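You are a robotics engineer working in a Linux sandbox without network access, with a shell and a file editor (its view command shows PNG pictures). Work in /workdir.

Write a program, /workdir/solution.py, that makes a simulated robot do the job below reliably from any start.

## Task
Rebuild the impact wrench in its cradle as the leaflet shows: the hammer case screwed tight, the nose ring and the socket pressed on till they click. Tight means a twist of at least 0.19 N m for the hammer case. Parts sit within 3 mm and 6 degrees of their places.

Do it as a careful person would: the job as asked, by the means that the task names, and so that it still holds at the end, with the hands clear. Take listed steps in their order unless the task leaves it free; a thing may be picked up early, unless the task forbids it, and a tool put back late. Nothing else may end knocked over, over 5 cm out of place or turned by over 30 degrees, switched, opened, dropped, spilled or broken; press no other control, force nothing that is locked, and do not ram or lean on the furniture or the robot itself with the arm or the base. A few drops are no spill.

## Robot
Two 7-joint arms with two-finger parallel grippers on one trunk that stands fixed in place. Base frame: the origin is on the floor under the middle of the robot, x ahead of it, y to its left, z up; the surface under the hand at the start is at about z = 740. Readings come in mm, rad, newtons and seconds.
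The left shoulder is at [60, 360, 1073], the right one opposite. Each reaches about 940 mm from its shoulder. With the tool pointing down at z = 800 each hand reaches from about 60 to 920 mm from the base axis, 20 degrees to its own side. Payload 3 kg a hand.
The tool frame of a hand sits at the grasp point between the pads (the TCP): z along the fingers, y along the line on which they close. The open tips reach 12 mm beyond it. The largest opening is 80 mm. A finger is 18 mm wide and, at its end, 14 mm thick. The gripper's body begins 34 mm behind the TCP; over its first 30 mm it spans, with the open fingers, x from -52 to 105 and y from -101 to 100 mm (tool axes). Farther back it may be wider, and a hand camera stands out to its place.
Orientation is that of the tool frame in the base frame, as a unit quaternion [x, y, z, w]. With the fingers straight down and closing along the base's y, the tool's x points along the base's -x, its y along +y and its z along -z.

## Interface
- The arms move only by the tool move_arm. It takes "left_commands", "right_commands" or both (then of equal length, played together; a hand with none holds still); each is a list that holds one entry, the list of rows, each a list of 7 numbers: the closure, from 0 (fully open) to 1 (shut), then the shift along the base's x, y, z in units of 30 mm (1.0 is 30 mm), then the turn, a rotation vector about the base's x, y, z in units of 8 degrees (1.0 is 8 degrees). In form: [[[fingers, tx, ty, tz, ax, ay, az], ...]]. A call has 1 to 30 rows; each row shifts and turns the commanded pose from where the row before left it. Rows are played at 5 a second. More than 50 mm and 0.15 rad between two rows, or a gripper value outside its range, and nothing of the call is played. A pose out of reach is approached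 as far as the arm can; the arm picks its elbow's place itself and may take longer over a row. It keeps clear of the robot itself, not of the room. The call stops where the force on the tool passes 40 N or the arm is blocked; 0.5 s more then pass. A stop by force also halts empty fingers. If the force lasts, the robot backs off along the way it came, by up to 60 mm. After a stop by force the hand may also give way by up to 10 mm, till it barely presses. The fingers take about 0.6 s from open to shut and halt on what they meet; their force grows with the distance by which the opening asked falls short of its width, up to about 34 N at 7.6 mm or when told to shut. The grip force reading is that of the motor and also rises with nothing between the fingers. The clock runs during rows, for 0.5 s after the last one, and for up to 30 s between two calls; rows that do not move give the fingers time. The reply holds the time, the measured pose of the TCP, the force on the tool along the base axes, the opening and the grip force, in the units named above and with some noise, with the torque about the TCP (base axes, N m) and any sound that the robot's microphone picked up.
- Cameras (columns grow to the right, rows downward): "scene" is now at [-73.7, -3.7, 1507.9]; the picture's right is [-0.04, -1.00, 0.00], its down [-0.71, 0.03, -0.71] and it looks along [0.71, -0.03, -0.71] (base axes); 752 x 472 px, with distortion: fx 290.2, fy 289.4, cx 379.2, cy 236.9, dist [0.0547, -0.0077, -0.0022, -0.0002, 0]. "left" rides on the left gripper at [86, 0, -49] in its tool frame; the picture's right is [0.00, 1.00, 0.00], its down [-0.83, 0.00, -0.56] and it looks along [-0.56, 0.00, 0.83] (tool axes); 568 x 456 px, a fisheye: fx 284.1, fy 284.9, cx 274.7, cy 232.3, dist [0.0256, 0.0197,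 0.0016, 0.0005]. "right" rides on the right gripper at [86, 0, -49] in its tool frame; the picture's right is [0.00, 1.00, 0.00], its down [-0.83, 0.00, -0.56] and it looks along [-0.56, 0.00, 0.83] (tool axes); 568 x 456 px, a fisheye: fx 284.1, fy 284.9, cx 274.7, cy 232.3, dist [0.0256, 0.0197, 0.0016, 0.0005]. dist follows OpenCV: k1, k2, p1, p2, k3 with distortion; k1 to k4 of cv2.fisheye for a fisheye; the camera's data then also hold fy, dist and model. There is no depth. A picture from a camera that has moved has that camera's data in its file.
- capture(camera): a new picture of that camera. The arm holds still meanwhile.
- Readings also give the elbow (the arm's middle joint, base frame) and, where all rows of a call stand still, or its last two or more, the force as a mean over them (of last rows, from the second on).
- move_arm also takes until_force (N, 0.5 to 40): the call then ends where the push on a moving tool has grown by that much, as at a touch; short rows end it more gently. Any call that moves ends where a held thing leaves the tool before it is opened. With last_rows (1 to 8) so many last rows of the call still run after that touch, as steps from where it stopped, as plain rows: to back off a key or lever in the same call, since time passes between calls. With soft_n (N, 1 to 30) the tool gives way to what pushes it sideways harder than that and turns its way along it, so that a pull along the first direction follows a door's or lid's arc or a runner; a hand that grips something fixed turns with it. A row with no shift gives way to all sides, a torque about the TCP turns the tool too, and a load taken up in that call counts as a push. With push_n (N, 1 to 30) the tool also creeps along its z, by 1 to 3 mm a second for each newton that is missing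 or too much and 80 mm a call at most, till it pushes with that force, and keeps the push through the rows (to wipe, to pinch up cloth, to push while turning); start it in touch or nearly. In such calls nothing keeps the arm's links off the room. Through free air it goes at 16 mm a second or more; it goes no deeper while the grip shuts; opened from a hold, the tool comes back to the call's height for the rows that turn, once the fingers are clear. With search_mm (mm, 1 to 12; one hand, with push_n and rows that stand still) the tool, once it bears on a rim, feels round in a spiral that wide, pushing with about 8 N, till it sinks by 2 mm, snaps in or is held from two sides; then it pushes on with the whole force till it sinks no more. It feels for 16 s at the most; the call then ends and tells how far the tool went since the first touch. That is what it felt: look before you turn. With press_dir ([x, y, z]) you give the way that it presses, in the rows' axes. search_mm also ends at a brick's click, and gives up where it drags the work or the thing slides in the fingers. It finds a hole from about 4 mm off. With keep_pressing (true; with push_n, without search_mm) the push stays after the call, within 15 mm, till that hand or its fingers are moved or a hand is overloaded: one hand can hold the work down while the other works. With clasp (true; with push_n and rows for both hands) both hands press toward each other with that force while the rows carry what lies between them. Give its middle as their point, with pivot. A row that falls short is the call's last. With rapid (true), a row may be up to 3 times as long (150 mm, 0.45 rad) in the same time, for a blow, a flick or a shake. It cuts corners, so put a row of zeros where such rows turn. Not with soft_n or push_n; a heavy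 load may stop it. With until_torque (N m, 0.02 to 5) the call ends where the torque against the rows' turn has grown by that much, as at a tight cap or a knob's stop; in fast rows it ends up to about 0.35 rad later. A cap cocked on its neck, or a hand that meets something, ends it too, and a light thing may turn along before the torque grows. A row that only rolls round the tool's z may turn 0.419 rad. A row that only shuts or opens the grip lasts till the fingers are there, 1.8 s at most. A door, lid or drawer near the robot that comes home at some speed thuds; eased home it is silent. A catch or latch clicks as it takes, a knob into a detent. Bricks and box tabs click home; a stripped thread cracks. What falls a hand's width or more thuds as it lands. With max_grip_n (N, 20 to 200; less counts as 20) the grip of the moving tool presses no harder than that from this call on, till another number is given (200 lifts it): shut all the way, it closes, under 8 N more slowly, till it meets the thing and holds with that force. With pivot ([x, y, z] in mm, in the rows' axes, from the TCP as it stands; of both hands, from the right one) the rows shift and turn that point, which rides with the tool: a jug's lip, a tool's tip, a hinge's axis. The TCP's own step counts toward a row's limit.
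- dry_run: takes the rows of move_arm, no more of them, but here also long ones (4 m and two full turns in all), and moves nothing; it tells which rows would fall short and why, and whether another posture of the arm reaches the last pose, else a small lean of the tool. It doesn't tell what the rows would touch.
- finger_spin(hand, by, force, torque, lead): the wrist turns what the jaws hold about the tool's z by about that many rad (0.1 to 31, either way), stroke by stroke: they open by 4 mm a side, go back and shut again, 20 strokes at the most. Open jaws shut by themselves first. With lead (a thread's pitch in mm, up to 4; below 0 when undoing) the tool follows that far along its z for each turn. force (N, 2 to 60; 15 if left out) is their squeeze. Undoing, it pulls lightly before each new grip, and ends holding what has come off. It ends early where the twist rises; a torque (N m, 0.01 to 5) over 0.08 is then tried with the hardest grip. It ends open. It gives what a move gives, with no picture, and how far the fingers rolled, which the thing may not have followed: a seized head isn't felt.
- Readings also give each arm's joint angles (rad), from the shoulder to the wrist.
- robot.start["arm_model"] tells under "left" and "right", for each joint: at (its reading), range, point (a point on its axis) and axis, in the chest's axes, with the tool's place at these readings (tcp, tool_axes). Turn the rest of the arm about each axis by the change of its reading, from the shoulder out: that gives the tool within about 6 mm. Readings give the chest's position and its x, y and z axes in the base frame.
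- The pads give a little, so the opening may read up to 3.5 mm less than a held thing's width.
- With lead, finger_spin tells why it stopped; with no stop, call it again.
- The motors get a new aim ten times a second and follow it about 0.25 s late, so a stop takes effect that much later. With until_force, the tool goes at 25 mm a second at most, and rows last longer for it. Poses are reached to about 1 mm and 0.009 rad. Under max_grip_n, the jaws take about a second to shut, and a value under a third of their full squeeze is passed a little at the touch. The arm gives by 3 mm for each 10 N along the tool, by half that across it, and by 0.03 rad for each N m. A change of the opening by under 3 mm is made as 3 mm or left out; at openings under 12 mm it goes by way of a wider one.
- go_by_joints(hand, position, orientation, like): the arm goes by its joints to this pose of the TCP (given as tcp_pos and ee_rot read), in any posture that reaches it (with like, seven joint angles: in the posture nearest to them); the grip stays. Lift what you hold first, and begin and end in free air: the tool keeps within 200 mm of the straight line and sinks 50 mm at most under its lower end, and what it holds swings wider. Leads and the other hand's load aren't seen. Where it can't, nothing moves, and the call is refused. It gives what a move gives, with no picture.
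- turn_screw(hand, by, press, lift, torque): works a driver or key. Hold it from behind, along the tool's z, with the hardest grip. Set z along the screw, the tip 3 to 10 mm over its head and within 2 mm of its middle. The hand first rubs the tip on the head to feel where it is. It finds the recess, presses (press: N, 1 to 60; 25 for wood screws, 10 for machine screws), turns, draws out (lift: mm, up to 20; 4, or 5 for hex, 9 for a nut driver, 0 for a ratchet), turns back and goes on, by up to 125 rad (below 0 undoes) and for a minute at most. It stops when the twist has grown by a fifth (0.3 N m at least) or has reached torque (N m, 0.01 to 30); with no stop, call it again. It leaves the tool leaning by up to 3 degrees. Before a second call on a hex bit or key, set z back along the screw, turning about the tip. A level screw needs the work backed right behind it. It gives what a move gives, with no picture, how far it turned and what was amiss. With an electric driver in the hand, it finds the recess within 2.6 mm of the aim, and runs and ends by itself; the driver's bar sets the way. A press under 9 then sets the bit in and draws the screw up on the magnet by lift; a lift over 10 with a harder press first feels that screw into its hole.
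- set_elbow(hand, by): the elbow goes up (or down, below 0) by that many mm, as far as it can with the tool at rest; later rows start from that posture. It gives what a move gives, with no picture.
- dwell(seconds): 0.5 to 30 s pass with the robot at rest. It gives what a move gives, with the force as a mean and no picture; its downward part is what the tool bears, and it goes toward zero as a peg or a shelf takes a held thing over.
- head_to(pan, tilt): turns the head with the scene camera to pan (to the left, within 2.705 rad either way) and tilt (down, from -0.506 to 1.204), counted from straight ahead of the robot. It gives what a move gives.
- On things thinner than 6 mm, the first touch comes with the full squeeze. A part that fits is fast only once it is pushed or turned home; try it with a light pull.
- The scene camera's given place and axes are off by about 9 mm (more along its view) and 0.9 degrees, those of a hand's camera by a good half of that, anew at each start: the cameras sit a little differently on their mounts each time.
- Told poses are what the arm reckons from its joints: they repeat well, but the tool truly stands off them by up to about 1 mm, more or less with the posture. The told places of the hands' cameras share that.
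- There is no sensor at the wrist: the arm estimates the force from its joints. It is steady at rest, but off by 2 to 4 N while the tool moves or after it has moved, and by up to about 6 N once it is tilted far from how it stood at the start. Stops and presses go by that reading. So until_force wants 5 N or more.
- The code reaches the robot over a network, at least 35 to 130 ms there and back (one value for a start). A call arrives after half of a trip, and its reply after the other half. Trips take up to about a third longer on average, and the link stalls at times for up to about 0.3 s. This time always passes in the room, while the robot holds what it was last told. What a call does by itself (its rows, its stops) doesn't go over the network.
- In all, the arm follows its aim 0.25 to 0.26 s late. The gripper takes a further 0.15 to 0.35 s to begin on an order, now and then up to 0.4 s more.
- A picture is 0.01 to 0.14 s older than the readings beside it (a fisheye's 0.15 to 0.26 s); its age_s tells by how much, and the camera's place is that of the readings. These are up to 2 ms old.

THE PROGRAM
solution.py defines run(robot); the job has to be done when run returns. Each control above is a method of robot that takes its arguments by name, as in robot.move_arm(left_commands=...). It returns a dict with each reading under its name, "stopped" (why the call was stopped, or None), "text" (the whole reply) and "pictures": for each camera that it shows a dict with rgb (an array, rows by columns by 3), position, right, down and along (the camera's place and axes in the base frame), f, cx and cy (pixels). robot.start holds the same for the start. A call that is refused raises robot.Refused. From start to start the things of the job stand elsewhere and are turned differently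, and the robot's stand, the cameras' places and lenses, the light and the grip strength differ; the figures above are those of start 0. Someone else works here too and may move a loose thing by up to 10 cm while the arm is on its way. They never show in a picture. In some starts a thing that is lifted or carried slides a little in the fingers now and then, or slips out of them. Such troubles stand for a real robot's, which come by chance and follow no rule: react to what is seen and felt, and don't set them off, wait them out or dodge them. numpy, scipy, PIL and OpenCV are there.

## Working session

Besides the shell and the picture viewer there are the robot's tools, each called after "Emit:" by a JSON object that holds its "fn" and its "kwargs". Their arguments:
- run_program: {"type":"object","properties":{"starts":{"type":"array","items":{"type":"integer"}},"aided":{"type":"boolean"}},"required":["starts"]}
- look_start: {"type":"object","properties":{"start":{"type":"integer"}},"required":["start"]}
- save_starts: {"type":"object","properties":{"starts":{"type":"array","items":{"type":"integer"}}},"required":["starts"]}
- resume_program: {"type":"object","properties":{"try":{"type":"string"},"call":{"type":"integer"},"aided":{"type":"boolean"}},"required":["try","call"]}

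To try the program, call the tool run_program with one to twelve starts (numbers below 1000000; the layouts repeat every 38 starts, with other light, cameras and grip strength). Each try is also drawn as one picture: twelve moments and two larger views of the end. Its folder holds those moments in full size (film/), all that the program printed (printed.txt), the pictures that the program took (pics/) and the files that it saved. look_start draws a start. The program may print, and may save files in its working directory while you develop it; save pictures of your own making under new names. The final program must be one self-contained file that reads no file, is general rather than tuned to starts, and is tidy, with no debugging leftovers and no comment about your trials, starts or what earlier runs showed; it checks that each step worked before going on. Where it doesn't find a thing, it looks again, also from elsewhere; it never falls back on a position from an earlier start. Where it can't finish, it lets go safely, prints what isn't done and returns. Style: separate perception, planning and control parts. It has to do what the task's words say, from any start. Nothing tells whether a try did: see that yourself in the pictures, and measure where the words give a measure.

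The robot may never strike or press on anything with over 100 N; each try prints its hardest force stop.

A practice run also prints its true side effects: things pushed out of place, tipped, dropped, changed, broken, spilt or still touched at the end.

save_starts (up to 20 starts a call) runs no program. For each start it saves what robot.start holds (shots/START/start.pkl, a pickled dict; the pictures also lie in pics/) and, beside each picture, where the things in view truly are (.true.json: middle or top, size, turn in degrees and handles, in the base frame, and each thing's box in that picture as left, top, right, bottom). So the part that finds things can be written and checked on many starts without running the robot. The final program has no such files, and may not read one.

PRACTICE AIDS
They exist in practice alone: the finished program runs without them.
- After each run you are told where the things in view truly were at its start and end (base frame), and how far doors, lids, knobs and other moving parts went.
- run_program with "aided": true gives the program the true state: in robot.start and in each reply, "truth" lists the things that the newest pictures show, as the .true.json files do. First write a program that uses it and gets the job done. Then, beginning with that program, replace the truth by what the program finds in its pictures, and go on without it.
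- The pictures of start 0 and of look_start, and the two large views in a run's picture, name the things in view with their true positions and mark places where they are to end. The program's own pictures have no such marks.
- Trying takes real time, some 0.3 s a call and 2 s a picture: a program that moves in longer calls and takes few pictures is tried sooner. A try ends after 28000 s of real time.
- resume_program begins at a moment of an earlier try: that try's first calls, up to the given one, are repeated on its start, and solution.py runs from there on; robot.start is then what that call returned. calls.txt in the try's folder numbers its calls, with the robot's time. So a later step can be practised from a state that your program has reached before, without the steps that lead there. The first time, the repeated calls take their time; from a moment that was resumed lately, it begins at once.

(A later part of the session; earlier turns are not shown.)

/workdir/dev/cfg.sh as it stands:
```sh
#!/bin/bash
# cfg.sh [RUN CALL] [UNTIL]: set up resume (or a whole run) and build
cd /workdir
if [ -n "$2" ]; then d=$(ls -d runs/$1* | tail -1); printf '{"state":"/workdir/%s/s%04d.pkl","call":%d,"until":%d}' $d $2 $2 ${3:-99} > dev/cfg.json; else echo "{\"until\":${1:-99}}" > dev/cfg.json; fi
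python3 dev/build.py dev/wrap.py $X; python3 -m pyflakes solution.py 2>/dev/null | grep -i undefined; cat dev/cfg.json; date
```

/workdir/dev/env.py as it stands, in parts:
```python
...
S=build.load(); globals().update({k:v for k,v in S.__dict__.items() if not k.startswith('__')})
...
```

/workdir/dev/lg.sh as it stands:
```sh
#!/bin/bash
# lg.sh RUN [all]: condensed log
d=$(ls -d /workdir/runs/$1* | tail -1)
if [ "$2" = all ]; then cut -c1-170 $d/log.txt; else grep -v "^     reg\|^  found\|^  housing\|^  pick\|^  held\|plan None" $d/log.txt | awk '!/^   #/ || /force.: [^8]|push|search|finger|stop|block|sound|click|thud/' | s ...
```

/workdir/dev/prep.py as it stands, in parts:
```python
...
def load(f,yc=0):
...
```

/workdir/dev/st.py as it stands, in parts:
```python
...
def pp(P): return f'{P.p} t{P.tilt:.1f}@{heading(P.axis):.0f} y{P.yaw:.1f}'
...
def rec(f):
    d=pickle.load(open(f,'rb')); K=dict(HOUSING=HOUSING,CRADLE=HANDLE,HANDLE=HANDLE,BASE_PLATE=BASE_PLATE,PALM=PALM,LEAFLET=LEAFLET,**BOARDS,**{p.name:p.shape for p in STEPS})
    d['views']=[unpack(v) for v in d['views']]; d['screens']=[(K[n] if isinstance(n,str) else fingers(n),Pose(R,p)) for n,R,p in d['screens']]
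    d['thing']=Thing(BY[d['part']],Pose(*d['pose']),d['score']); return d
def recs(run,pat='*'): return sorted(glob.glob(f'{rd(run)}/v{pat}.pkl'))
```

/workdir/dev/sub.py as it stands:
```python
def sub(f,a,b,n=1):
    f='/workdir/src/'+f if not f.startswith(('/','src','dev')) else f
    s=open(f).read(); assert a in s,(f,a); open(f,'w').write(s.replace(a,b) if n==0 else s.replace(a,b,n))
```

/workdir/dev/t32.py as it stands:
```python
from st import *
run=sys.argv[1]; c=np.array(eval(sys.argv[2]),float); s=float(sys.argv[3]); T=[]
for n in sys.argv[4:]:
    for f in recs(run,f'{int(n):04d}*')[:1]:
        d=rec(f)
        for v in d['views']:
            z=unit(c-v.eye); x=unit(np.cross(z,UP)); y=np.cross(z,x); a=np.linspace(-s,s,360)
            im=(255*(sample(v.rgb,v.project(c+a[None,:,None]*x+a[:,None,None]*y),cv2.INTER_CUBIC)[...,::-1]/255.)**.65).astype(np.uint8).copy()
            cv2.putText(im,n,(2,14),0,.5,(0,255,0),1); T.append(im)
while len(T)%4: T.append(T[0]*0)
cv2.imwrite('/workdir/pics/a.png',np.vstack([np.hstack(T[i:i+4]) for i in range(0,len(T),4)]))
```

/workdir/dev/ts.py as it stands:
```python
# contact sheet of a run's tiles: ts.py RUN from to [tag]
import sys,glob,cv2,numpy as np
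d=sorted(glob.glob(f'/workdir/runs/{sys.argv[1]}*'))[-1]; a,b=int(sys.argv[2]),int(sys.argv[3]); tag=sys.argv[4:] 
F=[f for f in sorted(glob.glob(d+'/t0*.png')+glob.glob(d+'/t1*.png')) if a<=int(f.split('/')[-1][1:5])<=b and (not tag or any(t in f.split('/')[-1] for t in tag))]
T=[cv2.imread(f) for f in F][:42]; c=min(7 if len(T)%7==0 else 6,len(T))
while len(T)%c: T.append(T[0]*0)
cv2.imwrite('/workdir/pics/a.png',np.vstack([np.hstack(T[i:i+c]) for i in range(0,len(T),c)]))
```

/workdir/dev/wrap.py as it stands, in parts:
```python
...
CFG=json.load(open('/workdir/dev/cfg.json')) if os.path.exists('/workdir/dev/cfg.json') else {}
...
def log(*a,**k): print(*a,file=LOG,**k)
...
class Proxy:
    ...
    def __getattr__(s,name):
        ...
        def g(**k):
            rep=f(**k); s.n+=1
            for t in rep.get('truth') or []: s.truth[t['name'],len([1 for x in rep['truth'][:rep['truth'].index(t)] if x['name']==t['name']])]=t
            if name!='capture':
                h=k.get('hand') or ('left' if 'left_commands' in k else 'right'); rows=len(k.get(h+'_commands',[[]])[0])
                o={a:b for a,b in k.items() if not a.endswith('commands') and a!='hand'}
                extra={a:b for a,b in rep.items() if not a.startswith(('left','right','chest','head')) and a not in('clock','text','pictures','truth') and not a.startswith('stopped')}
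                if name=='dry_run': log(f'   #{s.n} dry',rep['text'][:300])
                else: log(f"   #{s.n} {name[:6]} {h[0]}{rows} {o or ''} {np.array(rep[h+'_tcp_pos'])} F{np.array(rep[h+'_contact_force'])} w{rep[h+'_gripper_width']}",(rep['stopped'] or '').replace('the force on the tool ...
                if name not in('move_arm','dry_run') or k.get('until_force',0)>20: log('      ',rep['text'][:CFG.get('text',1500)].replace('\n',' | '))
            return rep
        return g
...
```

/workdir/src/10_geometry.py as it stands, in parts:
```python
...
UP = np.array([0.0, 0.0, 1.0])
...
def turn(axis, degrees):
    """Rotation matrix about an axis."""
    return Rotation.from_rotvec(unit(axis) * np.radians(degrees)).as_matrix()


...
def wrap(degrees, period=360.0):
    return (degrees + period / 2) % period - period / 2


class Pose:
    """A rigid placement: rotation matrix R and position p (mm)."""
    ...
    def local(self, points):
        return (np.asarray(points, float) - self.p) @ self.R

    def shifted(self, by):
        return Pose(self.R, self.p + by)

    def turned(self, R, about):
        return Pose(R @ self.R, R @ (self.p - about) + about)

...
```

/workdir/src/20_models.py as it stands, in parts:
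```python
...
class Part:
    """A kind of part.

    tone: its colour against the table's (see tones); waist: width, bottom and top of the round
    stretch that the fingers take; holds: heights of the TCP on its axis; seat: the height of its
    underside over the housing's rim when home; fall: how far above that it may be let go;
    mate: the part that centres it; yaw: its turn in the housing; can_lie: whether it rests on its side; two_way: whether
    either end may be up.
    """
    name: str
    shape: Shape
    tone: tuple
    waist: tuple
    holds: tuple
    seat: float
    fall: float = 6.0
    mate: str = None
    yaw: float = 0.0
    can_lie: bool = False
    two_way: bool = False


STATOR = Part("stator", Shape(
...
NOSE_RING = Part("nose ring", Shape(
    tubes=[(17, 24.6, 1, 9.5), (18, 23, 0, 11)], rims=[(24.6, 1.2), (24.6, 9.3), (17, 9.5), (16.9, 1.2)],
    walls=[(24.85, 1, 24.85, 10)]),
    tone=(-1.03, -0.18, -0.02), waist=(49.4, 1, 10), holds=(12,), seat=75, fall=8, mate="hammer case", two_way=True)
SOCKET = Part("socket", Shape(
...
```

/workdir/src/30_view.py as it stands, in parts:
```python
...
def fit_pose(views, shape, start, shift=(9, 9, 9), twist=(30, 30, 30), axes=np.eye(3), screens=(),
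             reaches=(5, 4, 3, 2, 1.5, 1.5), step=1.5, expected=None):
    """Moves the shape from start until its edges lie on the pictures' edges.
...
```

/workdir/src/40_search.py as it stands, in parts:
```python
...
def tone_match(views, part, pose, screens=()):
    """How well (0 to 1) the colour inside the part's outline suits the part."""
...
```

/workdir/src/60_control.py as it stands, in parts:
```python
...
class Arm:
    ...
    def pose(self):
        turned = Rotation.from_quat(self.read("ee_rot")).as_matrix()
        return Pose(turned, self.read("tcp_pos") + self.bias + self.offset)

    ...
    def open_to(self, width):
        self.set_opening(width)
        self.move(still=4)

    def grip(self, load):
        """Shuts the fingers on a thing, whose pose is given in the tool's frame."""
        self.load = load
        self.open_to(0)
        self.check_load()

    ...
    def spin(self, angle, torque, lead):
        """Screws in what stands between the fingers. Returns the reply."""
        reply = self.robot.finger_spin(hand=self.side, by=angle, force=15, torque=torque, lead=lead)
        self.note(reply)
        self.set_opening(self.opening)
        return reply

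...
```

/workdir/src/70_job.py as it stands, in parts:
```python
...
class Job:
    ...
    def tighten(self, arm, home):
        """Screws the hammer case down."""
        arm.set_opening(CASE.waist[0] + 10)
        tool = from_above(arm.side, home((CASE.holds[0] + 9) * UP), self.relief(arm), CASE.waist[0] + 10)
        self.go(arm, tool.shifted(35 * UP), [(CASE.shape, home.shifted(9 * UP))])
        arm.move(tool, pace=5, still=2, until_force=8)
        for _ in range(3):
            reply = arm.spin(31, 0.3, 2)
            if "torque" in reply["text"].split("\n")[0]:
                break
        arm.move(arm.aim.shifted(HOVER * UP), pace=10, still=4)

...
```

```bash
cd /workdir && dev/lg.sh 023 all | sed -n '/^STEP 14/,/call 411/p' | grep -v "reg " | cut -c1-130; grep -A1 "#38[89] \|#390 " runs/023_start8/log.txt | grep clock | sed 's/.*head pan//' ; grep "#389 " runs/023_start8/log.txt;  dev/lg.sh 023 all | sed -n '/^STEP 1 /,/^STEP 1 .*59/p'; grep found runs/023_start8/log.txt; python3 dev/ts.py 023 50 110 rec pick held seated
```

```text
STEP 14 hammer case call 367 t=535s cpu=132
   #368 move_a r18  [ 787.8 -251.2  887.6] F[-1.1  0.3 -1. ] w79.8  
   #370 move_a r27  [ 787.8 -250.5  887.7] F[-1.4 -1.4 -0.9] w79.8  
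  rec hammer  [ 788.37 -298.79  778.94] t90.9@90 y90.2 s0.47
  plan cost 4.0 grasp [ 788.17 -226.8   777.86] lean 39 yaw 90 home [666.18  -0.5  805.56] t0.0@0 y45.1 fall 2.7
   #372 move_a r30  [ 787.5 -193.5  817.1] F[-0.6 -0.6  0.5] w70.7  
   #373 move_a r1  [ 787.5 -193.5  817.2] F[-0.6 -0.6  0.6] w70.7  
  pick hammer  [ 788.95 -299.1   778.95] t90.9@90 y90.2 s0.58
   #375 move_a r15 {'until_force': 8} [ 788.  -226.3  778.6] F[-0.9  1.4  0.1] w70.7  
   #376 move_a r4  [ 788.1 -226.3  778.5] F[-0.8  1.4  0.2] w57.7  
   #377 move_a r25  [665.6  -0.1 959.3] F[-0.1 -0.5 -4.7] w57.7  
  held hammer  [666.65   0.09 887.83] t0.2@-13 y44.7 s0.65
     slid [-0.02 -0.01  0.09] [-0.01  0.03  0.27]
   #380 move_a r6  [665.6  -1.  947.6] F[ 0.1  0.1 -2.3] w57.7  
   #381 move_a r4  [664.9   0.2 946.6] F[ 0.9  0.  -3.2] w57.7  
   #382 move_a r30 {'until_force': 6} [664.1   0.2 908.2] F[ 1.3 -0.8 -3. ] w57.7  
   #383 move_a r27 {'until_force': 6} [664.3  -0.2 882.5] F[ 0.6  0.1 -2.7] w57.7 stopped in row 21 (right hand): touch 
   #384 move_a r4  [664.3  -0.2 882.5] F[ 0.  -0.2 -1.9] w63.7  
   #385 move_a r9  [635.9 -27.8 913.5] F[ 0.6  1.3 -1.5] w63.7  
   #386 move_a r15  [665.    0.1 928.8] F[-1.2 -0.3 -1.3] w67.5  
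   #387 move_a r9 {'until_force': 8} [665.2   0.4 893.8] F[0.5 1.  0.2] w67.5  
   #388 finger r0 {'by': 31, 'force': 15, 'torque': 0.3, 'lead': 2} [665.2   0.5 889.9] F[ 0.5  0.  -0.9] w72.1  {'fingers rolled'
       clock: 956.1 | left_tcp_pos: [656.0, 165.6, 888.2] | left_ee_rot: [0.675, 0.673, -0.213, 0.214] | left_contact_force: [0.4,
   #389 finger r0 {'by': 31, 'force': 15, 'torque': 0.3, 'lead': 2} [665.6   0.8 890.4] F[-0.1  0.8 -1.1] w70.7 the twist at the w
       clock: 978.1 | left_tcp_pos: [656.1, 165.6, 888.2] | left_ee_rot: [0.675, 0.673, -0.213, 0.214] | left_contact_force: [0.4,
   #390 finger r0 {'by': 31, 'force': 15, 'torque': 0.3, 'lead': 2} [665.6   0.8 892.8] F[-0.8  0.  -0.6] w70.3 the twist at the w
       clock: 991.0 | left_tcp_pos: [656.0, 165.6, 888.2] | left_ee_rot: [0.675, 0.673, -0.213, 0.214] | left_contact_force: [0.4,
   #391 move_a r9  [665.4   0.8 942.3] F[-0.8  0.  -0.6] w70.3  
  seated hammer  [666.37  -0.68 806.15] t0.5@62 y45.1 s0.46
     off [ 0.2  -0.17  0.59]
STEP 15 nose ring call 393 t=656s cpu=135
   #394 move_a r19  [ 568.3 -287.9  829.5] F[ 0.  -0.1  0.1] w80.1  
   #396 move_a r22  [ 567.9 -288.2  829.4] F[-2.1 -1.2 -1.2] w80.1  
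  rec nose ri [ 571.15 -288.85  747.77] t19.4@177 y166.8 s0.49
  plan cost 2.6 grasp [ 567.09 -288.67  759.61] lean 10 yaw 163 home [666.76   0.05 889.56] t0.0@0 y60.1 fall 0.0
   #398 move_a r10  [ 557.3 -289.1  808.2] F[-0.5 -0.2 -1.4] w61.9  
  pick nose ri [ 570.91 -288.5   747.77] t19.4@177 y166.8 s0.51
   #400 move_a r15 {'until_force': 8} [ 565.3 -287.7  759.3] F[-0.6 -0.9 -0.1] w61.9  
   #401 move_a r4  [ 566.2 -287.3  759.4] F[-1.5 -0.5 -0.3] w26.2  
   #402 move_a r4  [ 566.1 -287.3  759.4] F[-1.3 -0.7 -0.7] w37.4  
  MISHAP the fingers do not hold the nose ring
STEP 15 nose ring call 402 t=667s cpu=136
   #403 move_a r24  [ 567.2 -287.2  829.5] F[-0.3 -0.3 -0.3] w80.1  
   #405 move_a r22  [ 567.2 -287.3  829.8] F[-1.6  0.2 -1.2] w80.1  
  rec nose ri [ 571.32 -288.03  747.81] t18.7@178 y166.9 s0.51
  plan cost 2.9 grasp [ 566.99 -287.87  760.62] lean 19 yaw -17 home [666.76   0.05 889.56] t0.0@0 y-119.9 fall 0.0
   #407 move_a r29  [ 548.6 -285.4  806.9] F[-0.4  0.4 -0.3] w61.9  
  pick nose ri [ 571.07 -288.22  747.81] t18.7@178 y166.9 s0.57
   #409 move_a r15 {'until_force': 8} [ 565.7 -286.2  759.8] F[ 0.4  0.2 -1. ] w61.9  
   #410 move_a r4  [ 565.7 -286.2  759.8] F[ 0.4  0.2 -0.9] w25.9  
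   #411 move_a r4  [ 565.6 -286.2  759.7] F[ 0.4  0.2 -1. ] w37.4  
  MISHAP the fingers do not hold the nose ring
STEP 15 nose ring call 411 t=680s cpu=138
, tilt: [-0.087, 0.808] | fingers rolled: 18.5 | strokes: 7
, tilt: [-0.087, 0.808] | fingers rolled: 0.209 | strokes: 2 | stopped: the twist at the wrist rose to the torque asked for
, tilt: [-0.087, 0.808] | fingers rolled: 0.035 | strokes: 2 | stopped: the twist at the wrist rose to the torque asked for
   #389 finger r0 {'by': 31, 'force': 15, 'torque': 0.3, 'lead': 2} [665.6   0.8 890.4] F[-0.1  0.8 -1.1] w70.7 the twist at the wrist rose to the torque asked for {'fingers rolled': 0.209, 'strokes': 2}
STEP 1 rotor call 49 t=114s cpu=74
   #50 move_a l24  [745.3 424.6 838. ] F[-0.4 -0.2  0.1] w80.1  
   #52 move_a l22  [745.7 424.5 838. ] F[-0.1  0.   0.9] w80.1  
  rec rotor [744.6  393.23 753.46] t89.8@89 y88.8 s0.48
  plan cost 5.2 grasp [745.96 455.83 756.47] lean 30 yaw -91 home [666.18  -0.5  767.06] t0.0@0 y-29.9 fall 0.0
   #54 move_a l15  [746.6 480.8 799.3] F[ 0.4  0.3 -0.9] w22.8  
  pick rotor [745.01 392.21 753.46] t89.8@89 y88.8 s0.60
   #56 move_a l15 {'until_force': 8} [746.5 454.  756.6] F[-1.   1.1 -0.3] w22.8  
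   #57 move_a l4  [746.6 454.  756.6] F[-0.8  1.  -0.2] w9.1  
   #58 move_a l26  [727.7 353.1 799.6] F[ 0.8  1.7 -2.2] w0.0 stopped in row 6 (left hand): the held thing left the tool; the commanded pose is now the measured one 
   #59 move_a l4  [727.7 352.8 799.6] F[-0.4  0.8 -1.1] w10.1  
  MISHAP the fingers do not hold the rotor
STEP 1 rotor call 59 t=125s cpu=75
  found stator [554. 320. 760.] t13 s0.75
  found cam shaft [648. 328. 775.] t0 s0.74
  found planet carrier [821. 366. 758.] t2 s0.59
  found planet gear [785. 296. 759.] t5 s0.58
  found planet gear [775. 336. 759.] t6 s0.57
  found ring gear [700. 210. 755.] t1 s0.56
  found planet gear [775. 257. 760.] t1 s0.54
  found rotor [745. 425. 753.] t91 s0.53
  found bearing plate [628. 148. 752.] t15 s0.49
  found thrust washer [ 698. -263.  759.] t1 s0.73
  found socket [ 772. -406.  753.] t89 s0.72
  found spring [ 556. -199.  750.] t1 s0.72
  found nose ring [ 570. -289.  752.] t19 s0.70
  found hammer [ 617. -431.  754.] t0 s0.64
  found spring seat [ 631. -201.  760.] t1 s0.51
  found hammer case [ 792. -252.  773.] t91 s0.30
  found anvil [ 581. -240.  763.] t15 s0.29
  found rotor [744. 401. 752.] t91 s0.58
  found anvil [ 845. -350.  761.] t0 s0.50
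```

View /workdir/pics/a.png

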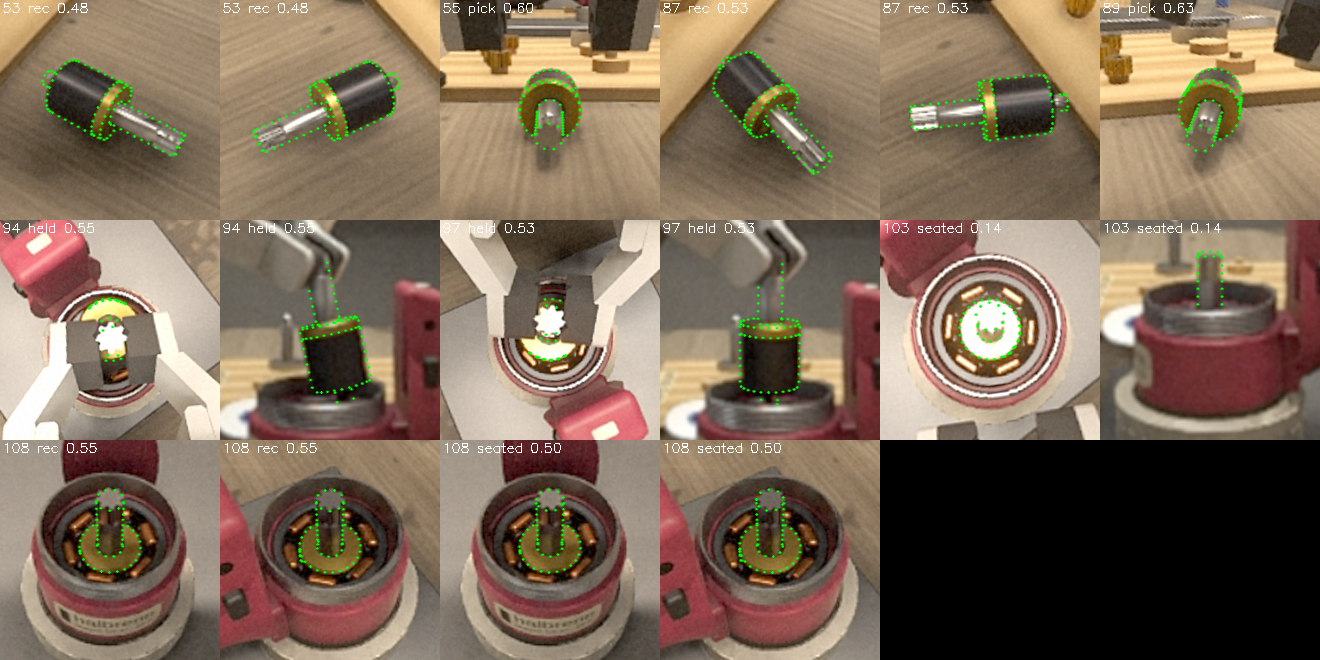

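```bash
cd /workdir && python3 - <<'E'
import sys; sys.path.insert(0,'dev')
from sub import sub
sub('20_models.py','''    two_way: bool = False
''','''    two_way: bool = False
    squeeze: float = 80.0
''')
sub('20_models.py','fall=8, mate="hammer case", two_way=True)','fall=8, mate="hammer case", two_way=True,\n    squeeze=3.5)')
sub('60_control.py','''        self.open_to(0)
''','''        self.open_to(load.part.waist[0] - load.part.squeeze)
''')
sub('70_job.py','''            reply = arm.spin(31, 0.3, 2)
            if "torque" in reply["text"].split("\\n")[0]:
                break''','''            reply = arm.spin(31, 0.3, 1.5)
            if "torque" in (reply["stopped"] or ""):
                break''')
sub('70_job.py','CASE.holds[0] + 9) * UP','CASE.holds[0] + 5) * UP')
sub('dev/wrap.py',"log('      ',rep['text'][:CFG.get('text',1500)].replace('\\n',' | '))","log('      ',rep['text'].split('head pan')[-1][:400].replace('\\n',' | '))")
E
dev/cfg.sh 023 393
```

```text
{"state":"/workdir/runs/023_start8/s0393.pkl","call":393,"until":99}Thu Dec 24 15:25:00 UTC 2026
```

Emit:
{"fn": "resume_program", "kwargs": {"try": "023_start8", "call": 393}}

```text
start 8: the program ran to its end; ended at 1121 s after 55 calls; force stops 0; side effects: none; picture: runs/024_start8/film.png
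truly, at the start (base frame, mm): copper wound stator middle [553.0, 320.0, 760.0], turned 93.0 degrees; magnet rotor middle [745.0, 425.0, 753.0], turned -2.0 degrees; bearing plate middle [627.0, 148.0, 752.0], turned -66.0 degrees; planet carrier middle [820.0, 365.0, 758.0], turned -153.0 degrees; brass planet gear middle [775.0, 335.0, 758.0], turned -90.0 degrees; brass planet gear middle [785.0, 295.0, 758.0], turned -90.0 degrees; brass planet gear middle [775.0, 257.0, 758.0], turned -90.0 degrees; ring gear middle [699.0, 209.0, 756.0], turned -100.0 degrees; cam shaft middle [647.0, 327.0, 774.0], turned -177.0 degrees; brass spring seat middle [630.0, -200.0, 761.0], turned -90.0 degrees; blue spring middle [555.0, -198.0, 751.0], turned 162.0 degrees; impact hammer middle [617.0, -429.0, 755.0], turned 65.0 degrees; winged anvil middle [844.0, -349.0, 761.0], turned 150.0 degrees; white thrust washer middle [697.0, -262.0, 758.0], turned -90.0 degrees; hammer case middle [788.0, -251.0, 778.0], turned 3.0 degrees; rubber nose ring middle [569.0, -288.0, 753.0], turned -170.0 degrees
truly, at the end (base frame, mm): hammer case middle [666.0, 1.0, 852.0], turned -113.0 degrees; rubber nose ring middle [666.0, 1.0, 894.0], turned 82.0 degrees; black nut socket middle [665.0, 0.0, 920.0], turned -177.0 degrees; motor parts board middle [698.0, 264.0, 751.0], turned -90.0 degrees; stripped wrench body middle [734.0, 1.0, 805.0], turned -90.0 degrees; service cradle middle [740.0, 0.0, 767.0], turned -90.0 degrees; hammer parts board middle [699.0, -265.0, 751.0], turned -90.0 degrees; wrench leaflet middle [1039.0, 49.0, 873.0], turned -75.0 degrees
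```

```bash
cd /workdir && dev/lg.sh 024 all | grep -v "reg " | cut -c1-150 | head -90;  python3 dev/ts.py 024 390 470
```

```text
STEP 15 nose ring call 393 t=444s cpu=1
   #394 move_a r19  [ 568.  -287.9  829.4] F[-0.4 -0.8  0.1] w80.1  
   #396 move_a r22  [ 567.7 -288.   829.5] F[-2.4 -1.2 -1.7] w80.1  
  rec nose ri [ 570.91 -288.64  747.64] t19.3@177 y166.8 s0.49
  plan cost 2.6 grasp [ 566.94 -288.48  759.68] lean 5 yaw 163 home [666.76   0.05 889.56] t0.0@0 y60.1 fall 0.0
   #398 move_a r8  [ 565.6 -292.2  809.3] F[-1.  -0.2  0. ] w61.9  
  pick nose ri [ 571.34 -288.94  747.64] t19.3@177 y166.8 s0.51
   #400 move_a r15 {'until_force': 8} [ 566.5 -287.8  758.8] F[-0.9 -0.8  0.3] w61.9  
   #401 move_a r4  [ 566.7 -287.9  759.4] F[-0.3 -0.6  1.6] w46.5  
   #402 move_a r24  [665.4   1.2 927. ] F[-0.7 -0.1 -1.2] w46.2  
  held nose ri [668.69   2.62 912.23] t12.1@-141 y45.0 s0.28
     slid [-0.84 -0.01  3.86] [  0.03 -12.12  -0.18]
   #405 move_a r9  [664.9   1.1 930.4] F[-0.6  0.2 -1.3] w46.2  
  held nose ri [665.09   0.49 914.99] t2.0@-124 y59.7 s0.29
     slid [0.84 0.26 0.04] [-0.05 -1.9   0.15]
   #408 move_a r6  [666.8   1.8 918.4] F[-0.3  0.1 -1.3] w49.3  
   #409 move_a r14 {'until_force': 6} [667.1   2.5 906.2] F[ 0.4 -0.3  1.2] w49.3 stopped in row 13 (right hand): touch 
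   #410 move_a r4  [667.1   2.5 906.2] F[ 0.7 -0.3  0.8] w55.3  
   #411 move_a r9  [664.1  -1.5 955.1] F[ 0.9  0.1 -1.3] w55.3  
   #412 move_a r9  [665.9   0.5 926. ] F[-0.1  0.4 -0.4] w37.4  
   #413 move_a r21 {'until_force': 34} [666.3   1.2 911.6] F[-7.2 -5.7 25.7] w37.4  {'heard': 'snap'}
       , tilt: [-0.087, 0.808] | heard: snap
   #414 move_a r10  [665.6  -0.1 948.4] F[-0.1 -0.6 -1.4] w37.4  
  seated nose ri [666.27  -0.68 889.09] t0.2@-143 y60.1 s0.59
     off [-0.49 -0.73 -0.46]
STEP 16 socket call 416 t=486s cpu=4
   #417 move_a r9  [665.2  -0.3 981.5] F[ 0.3 -0.4 -2. ] w80.1  
   #419 move_a r22  [665.4  -0.3 981.6] F[-1.7 -0.4 -1.1] w80.1  
  drive anvil [665.38  -1.3  871.8 ] t0.2@159 y92.2 s0.44
   #421 move_a r27  [ 770.4 -405.6  828.3] F[-0.6 -0.2 -1.6] w80.1  
   #423 move_a r22  [ 770.4 -406.   828.3] F[-0.4  0.3 -1.1] w80.1  
  rec socket [ 781.16 -389.69  753.34] t87.5@-119 y-119.4 s0.60
  groove 0.025
  groove 0.097
  plan cost 5.8 grasp [ 775.88 -399.09  755.76] lean 32 yaw 61 home [665.21  -1.23 901.56] t0.0@0 y2.2 fall 0.0
   #425 move_a r18  [ 787.  -375.   797.2] F[-0.7  0.8 -0.8] w39.9  
  pick socket [ 762.8  -423.48  754.98] t92.5@61 y60.7 s0.69
   #427 move_a r15 {'until_force': 8} [ 773.8 -399.8  755.7] F[-0.9  0.7  0.5] w39.9  
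   #428 move_a r4  [ 773.8 -399.8  755.5] F[-1.1  0.7  0.4] w27.6  
   #429 move_a r30  [638.  -95.8 961.8] F[-0.8  0.2 -2.2] w27.6  
   #430 move_a r12  [ 604.7  -21.6 1010.9] F[ 0.8 -0.6 -3. ] w27.6  
   #431 move_a l10  [ 606.4   60.2 1010.5] F[ 1.4  1.3 -3. ] w79.8  
   #435 move_a l2  [ 606.   120.  1011.1] F[-0.2  2.2 -1.4] w79.8  
   #436 move_a l10  [655.7 165.8 889. ] F[ 0.6  2.6 -1. ] w79.8  
  held socket [606.89  -0.12 999.68] t63.4@-92 y-46.0 s0.49
     slid [ 0.45  0.14 -1.19] [-0.01 -2.21  0.13]
  square socket [606.16   0.61 999.94] t63.4@-92 y-46.0 s1.00
  square (np.float64(-0.28063243038706287), np.float64(0.5462070816407399))
   #437 move_a r16  [665.1   0.5 955.9] F[ 0.7  0.  -3.7] w27.6  
  held socket [667.27  -0.29 930.93] t0.4@60 y2.7 s0.51
     slid [-0.59 -0.05  0.86] [ 0.02  0.38 -0.72]
   #440 move_a r6  [663.6  -0.5 943.8] F[ 0.2  1.1 -3.6] w27.6  
   #441 move_a r17 {'until_force': 6} [663.5  -0.3 933.2] F[ 0.3  0.6 -3.8] w27.6 stopped in row 12 (right hand): touch 
   #442 move_a r4  [663.5  -0.1 933.8] F[ 0.2  0.9 -2.4] w32.5  
   #443 move_a r10  [620.8  -2.1 960.2] F[ 0.4  0.8 -1.7] w32.5  
   #444 move_a r26  [664.8  -0.2 967.1] F[-0.8 -0.7  0.3] w5.2  
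   #445 move_a r22 {'until_force': 34} [665.8   0.5 951. ] F[-0.7 -1.5 18.9] w5.2  {'heard': 'snap'}
       , tilt: [-0.087, 0.808] | heard: snap
   #446 move_a r10  [663.6  -0.9 989.8] F[-1.  -0.7 -0.5] w5.2  
  seated socket [665.96  -1.43 901.67] t0.2@-143 y2.2 s0.60
     off [ 0.75 -0.19  0.11]
END call 448 t=552s cpu=8
stack 
 stator [666.12  -0.7  788.11] t0.0 
 rotor [665.23  -0.83 798.83] t0.2 
 bearing plate [665.42  -1.21 810.52] t0.3 
 planet carrier [665.11  -1.31 825.84] t0.2 
 planet gear [677.76  -2.36 825.94] t0.1 
 planet gear [659.51   9.38 825.32] t0.0 
 planet gear [658.86 -11.75 825.17] t0.0 
 ring gear [665.33  -1.96 823.94] t0.4 
 cam shaft [665.17  -2.08 856.42] t0.2 
 spring seat [665.6   -2.28 839.89] t0.0 
 spring [665.41  -1.29 849.68] t0.1 
 hammer [665.39  -1.65 863.62] t0.4 
 anvil [665.29  -1.27 893.25] t0.2 
 thrust washer [665.74  -2.2  879.72] t0.1 
 hammer case [666.57  -0.31 852.85] t0.5 
 nose ring [666.26  -0.69 894.59] t0.2 
 socket [665.9   -1.47 920.67] t0.2
```

View /workdir/pics/a.png

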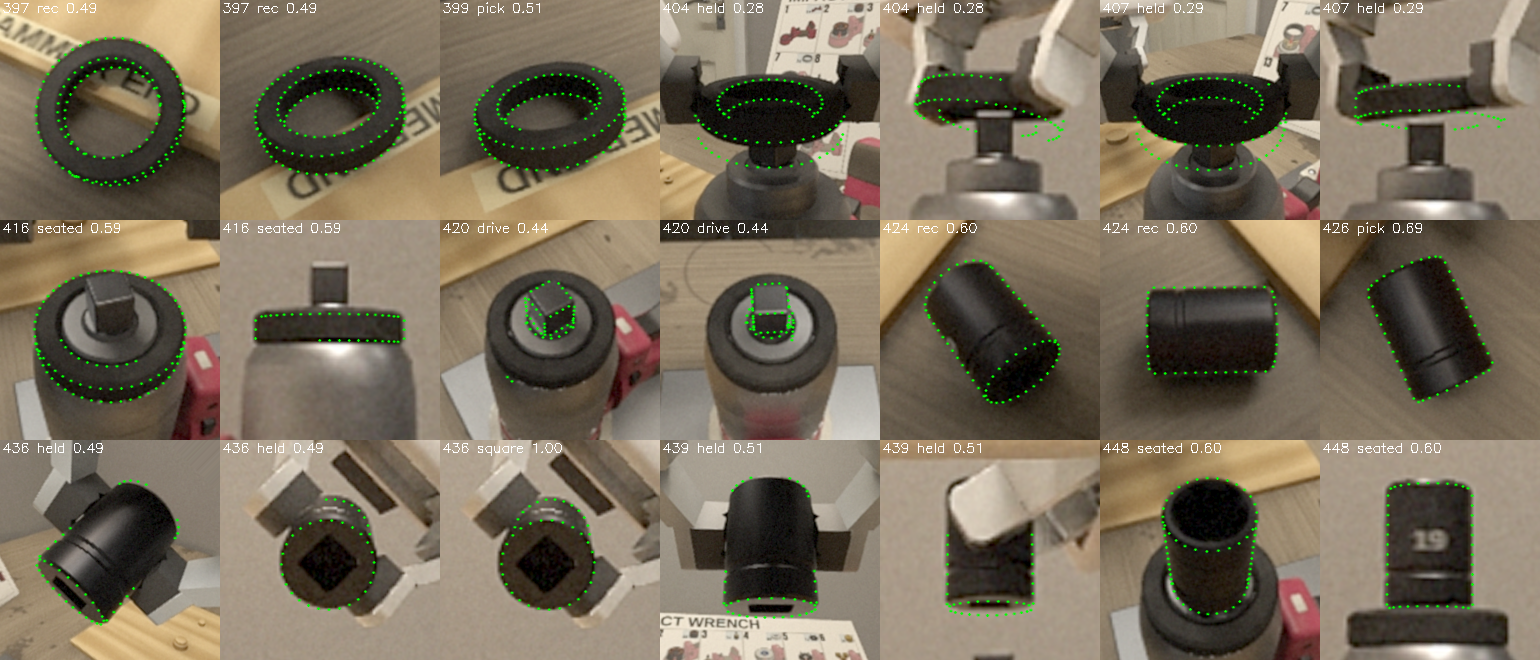

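```bash
cd /workdir/dev && python3 t32.py 024 "(666,1,917)" 42 404 407; cat > t37.py <<'E'
from st import *
for f in recs('024','040[47]*'):
    d=rec(f); V=d['views']; tool=V[0].tool; held=Pose(*d['held']); print('held',pp(held),'tool',pp(tool))
    best=[]
    for a in range(-30,31,6):
      for dz in (-6,-3,0,3):
       for dx in (-4,0,4):
        st=tool@held.turned(turn((0,1,0),a),np.zeros(3)).shifted((dx,0,dz))
        fit=fit_pose(V,NOSE_RING.shape,st,(3,3,3),(8,8,8),screens=d['screens']); best.append((fit.score,a,dz,dx,fit.pose))
    for b in sorted(best,key=lambda b:-b[0])[:3]: print(round(b[0],2),b[1:4],pp(b[4]),tool.local(b[4](NOSE_RING.shape.middle)))
E
python3 t37.py
```

```text
held [ 4.14  0.01 11.17] t159.9@-180 y5.4 tool [666.2    0.62 927.36] t160.0@39 y38.6
0.46 (6, -3, 0) [666.7    0.62 918.38] t2.9@52 y44.8 [ 0.58 -0.25  3.49]
0.46 (0, 0, 0) [667.77   3.83 914.69] t3.8@-120 y44.8 [-0.28  1.36  7.74]
0.45 (6, -6, 0) [666.8   -1.87 920.28] t7.6@62 y44.9 [ 0.99 -2.01  1.37]
held [ 2.18 -0.   15.31] t172.1@180 y5.0 tool [665.68   0.88 930.61] t172.0@55 y54.4
0.48 (12, -6, -4) [664.21  -0.57 921.86] t14.1@58 y59.9 [1.17 0.45 3.28]
0.44 (12, -6, 0) [664.63  -2.82 921.61] t11.1@61 y60.0 [ 3.05 -1.17  3.2 ]
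0.43 (0, -3, -4) [667.49   3.44 917.42] t4.3@56 y59.8 [-2.44  0.03  8.12]
```

View /workdir/pics/a.png

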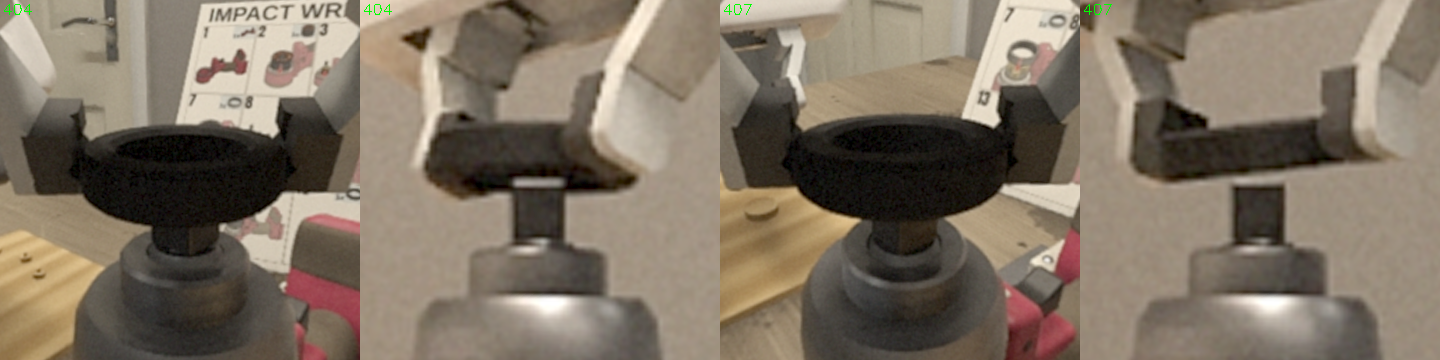

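```bash
cd /workdir/dev && cat > t38.py <<'E'
from st import *
import inspect
src=inspect.getsource(S.tone_match) if 0 else None
for run in sys.argv[1:]:
  for f in recs(run,'*held'):
    d=rec(f); V=d['views']; tool=V[0].tool; held=Pose(*d['held']); part=d['thing'].part
    fit=fit_pose(V,part.shape,tool@held,np.array([.2,.08,.15]),(.3,.5,1.5),tool.R,d['screens'])
    print(f[-13:-9],part.name[:10].ljust(10),f"firm {fit.score:.2f} tone {tone_match(V,part,fit.pose,d['screens']):.2f}",[round(tone_match([v],part,fit.pose,d['screens']),2) for v in V],f"chosen {d['score']:.2f} moved {np.linalg.norm(d['thing'].pose(part.shape.skin)-fit.pose(part.shape.skin),axis=1).max():.1f}")
E
python3 t38.py 024 023 020
```

```text
0404 nose ring  firm 0.23 tone 0.77 [0.72, 1.0] chosen 0.28 moved 9.0
0407 nose ring  firm 0.19 tone 1.00 [0.9, 1.0] chosen 0.29 moved 1.3
0436 socket     firm 0.34 tone 1.00 [1.0, 1.0] chosen 0.49 moved 2.0
0439 socket     firm 0.40 tone 1.00 [1.0, 1.0] chosen 0.51 moved 1.2
0043 stator     firm 0.50 tone 1.00 [1.0, 1.0] chosen 0.54 moved 1.5
0094 rotor      firm 0.32 tone 0.98 [0.25, 1.0] chosen 0.55 moved 11.6
0097 rotor      firm 0.49 tone 1.00 [0.03, 0.98] chosen 0.53 moved 0.8
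0119 bearing pl firm 0.57 tone 0.97 [0.95, 1.0] chosen 0.60 moved 0.3
0136 planet car firm 0.36 tone 1.00 [0.99, 1.0] chosen 0.47 moved 1.3
0155 planet gea firm 0.39 tone 0.84 [0.72, 0.79] chosen 0.55 moved 0.4
0173 planet gea firm 0.47 tone 0.98 [0.93, 0.99] chosen 0.46 moved 0.0
0179 planet gea firm 0.51 tone 0.97 [0.96, 0.92] chosen 0.50 moved 0.0
0197 planet gea firm 0.55 tone 0.95 [0.92, 0.92] chosen 0.55 moved 0.3
0215 ring gear  firm 0.52 tone 1.00 [1.0, 1.0] chosen 0.52 moved 0.0
0232 cam shaft  firm 0.38 tone 1.00 [1.0, 1.0] chosen 0.49 moved 1.4
0250 spring sea firm 0.55 tone 0.82 [0.59, 1.0] chosen 0.45 moved 0.0
0268 spring     firm 0.45 tone 1.00 [1.0, 1.0] chosen 0.47 moved 0.4
0285 hammer     firm 0.54 tone 1.00 [1.0, 1.0] chosen 0.54 moved 0.0
0343 anvil      firm 0.50 tone 1.00 [1.0, 1.0] chosen 0.50 moved 0.0
0361 thrust was firm 0.59 tone 0.85 [0.85, 0.8] chosen 0.50 moved 0.0
0379 hammer cas firm 0.65 tone 1.00 [1.0, 1.0] chosen 0.65 moved 0.0
0094 rotor      firm 0.42 tone 1.00 [1.0, 0.9] chosen 0.47 moved 0.7
0111 bearing pl firm 0.53 tone 1.00 [1.0, 1.0] chosen 0.56 moved 0.6
0128 planet car firm 0.48 tone 0.90 [0.86, 1.0] chosen 0.43 moved 0.0
0147 planet gea firm 0.70 tone 0.97 [0.86, 1.0] chosen 0.69 moved 0.2
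0169 planet gea firm 0.54 tone 0.90 [0.74, 0.83] chosen 0.55 moved 0.6
0184 planet gea firm 0.56 tone 0.94 [0.85, 1.0] chosen 0.57 moved 0.5
0201 planet gea firm 0.60 tone 0.85 [0.8, 0.91] chosen 0.54 moved 0.2
0216 planet gea firm 0.56 tone 0.96 [0.67, 1.0] chosen 0.61 moved 0.6
0233 ring gear  firm 0.52 tone 1.00 [1.0, 1.0] chosen 0.54 moved 0.3
0285 cam shaft  firm 0.41 tone 1.00 [1.0, 1.0] chosen 0.41 moved 0.0
0307 spring sea firm 0.47 tone 0.77 [0.62, 1.0] chosen 0.38 moved 0.2
0325 spring     firm 0.39 tone 1.00 [1.0, 0.99] chosen 0.50 moved 1.1
0342 hammer     firm 0.45 tone 1.00 [1.0, 1.0] chosen 0.45 moved 0.0
0360 anvil      firm 0.45 tone 1.00 [1.0, 1.0] chosen 0.48 moved 0.7
0377 thrust was firm 0.55 tone 0.85 [0.85, 0.96] chosen 0.47 moved 0.0
0382 thrust was firm 0.51 tone 0.94 [0.95, 0.89] chosen 0.48 moved 0.0
0387 thrust was firm 0.52 tone 0.90 [0.91, 0.86] chosen 0.47 moved 0.0
0392 thrust was firm 0.51 tone 0.93 [0.94, 0.84] chosen 0.48 moved 0.0
0398 thrust was firm 0.47 tone 0.91 [0.94, 0.76] chosen 0.49 moved 0.8
0404 thrust was firm 0.54 tone 0.91 [0.95, 0.68] chosen 0.50 moved 0.5
0410 thrust was firm 0.51 tone 0.87 [0.88, 0.71] chosen 0.45 moved 0.0
```

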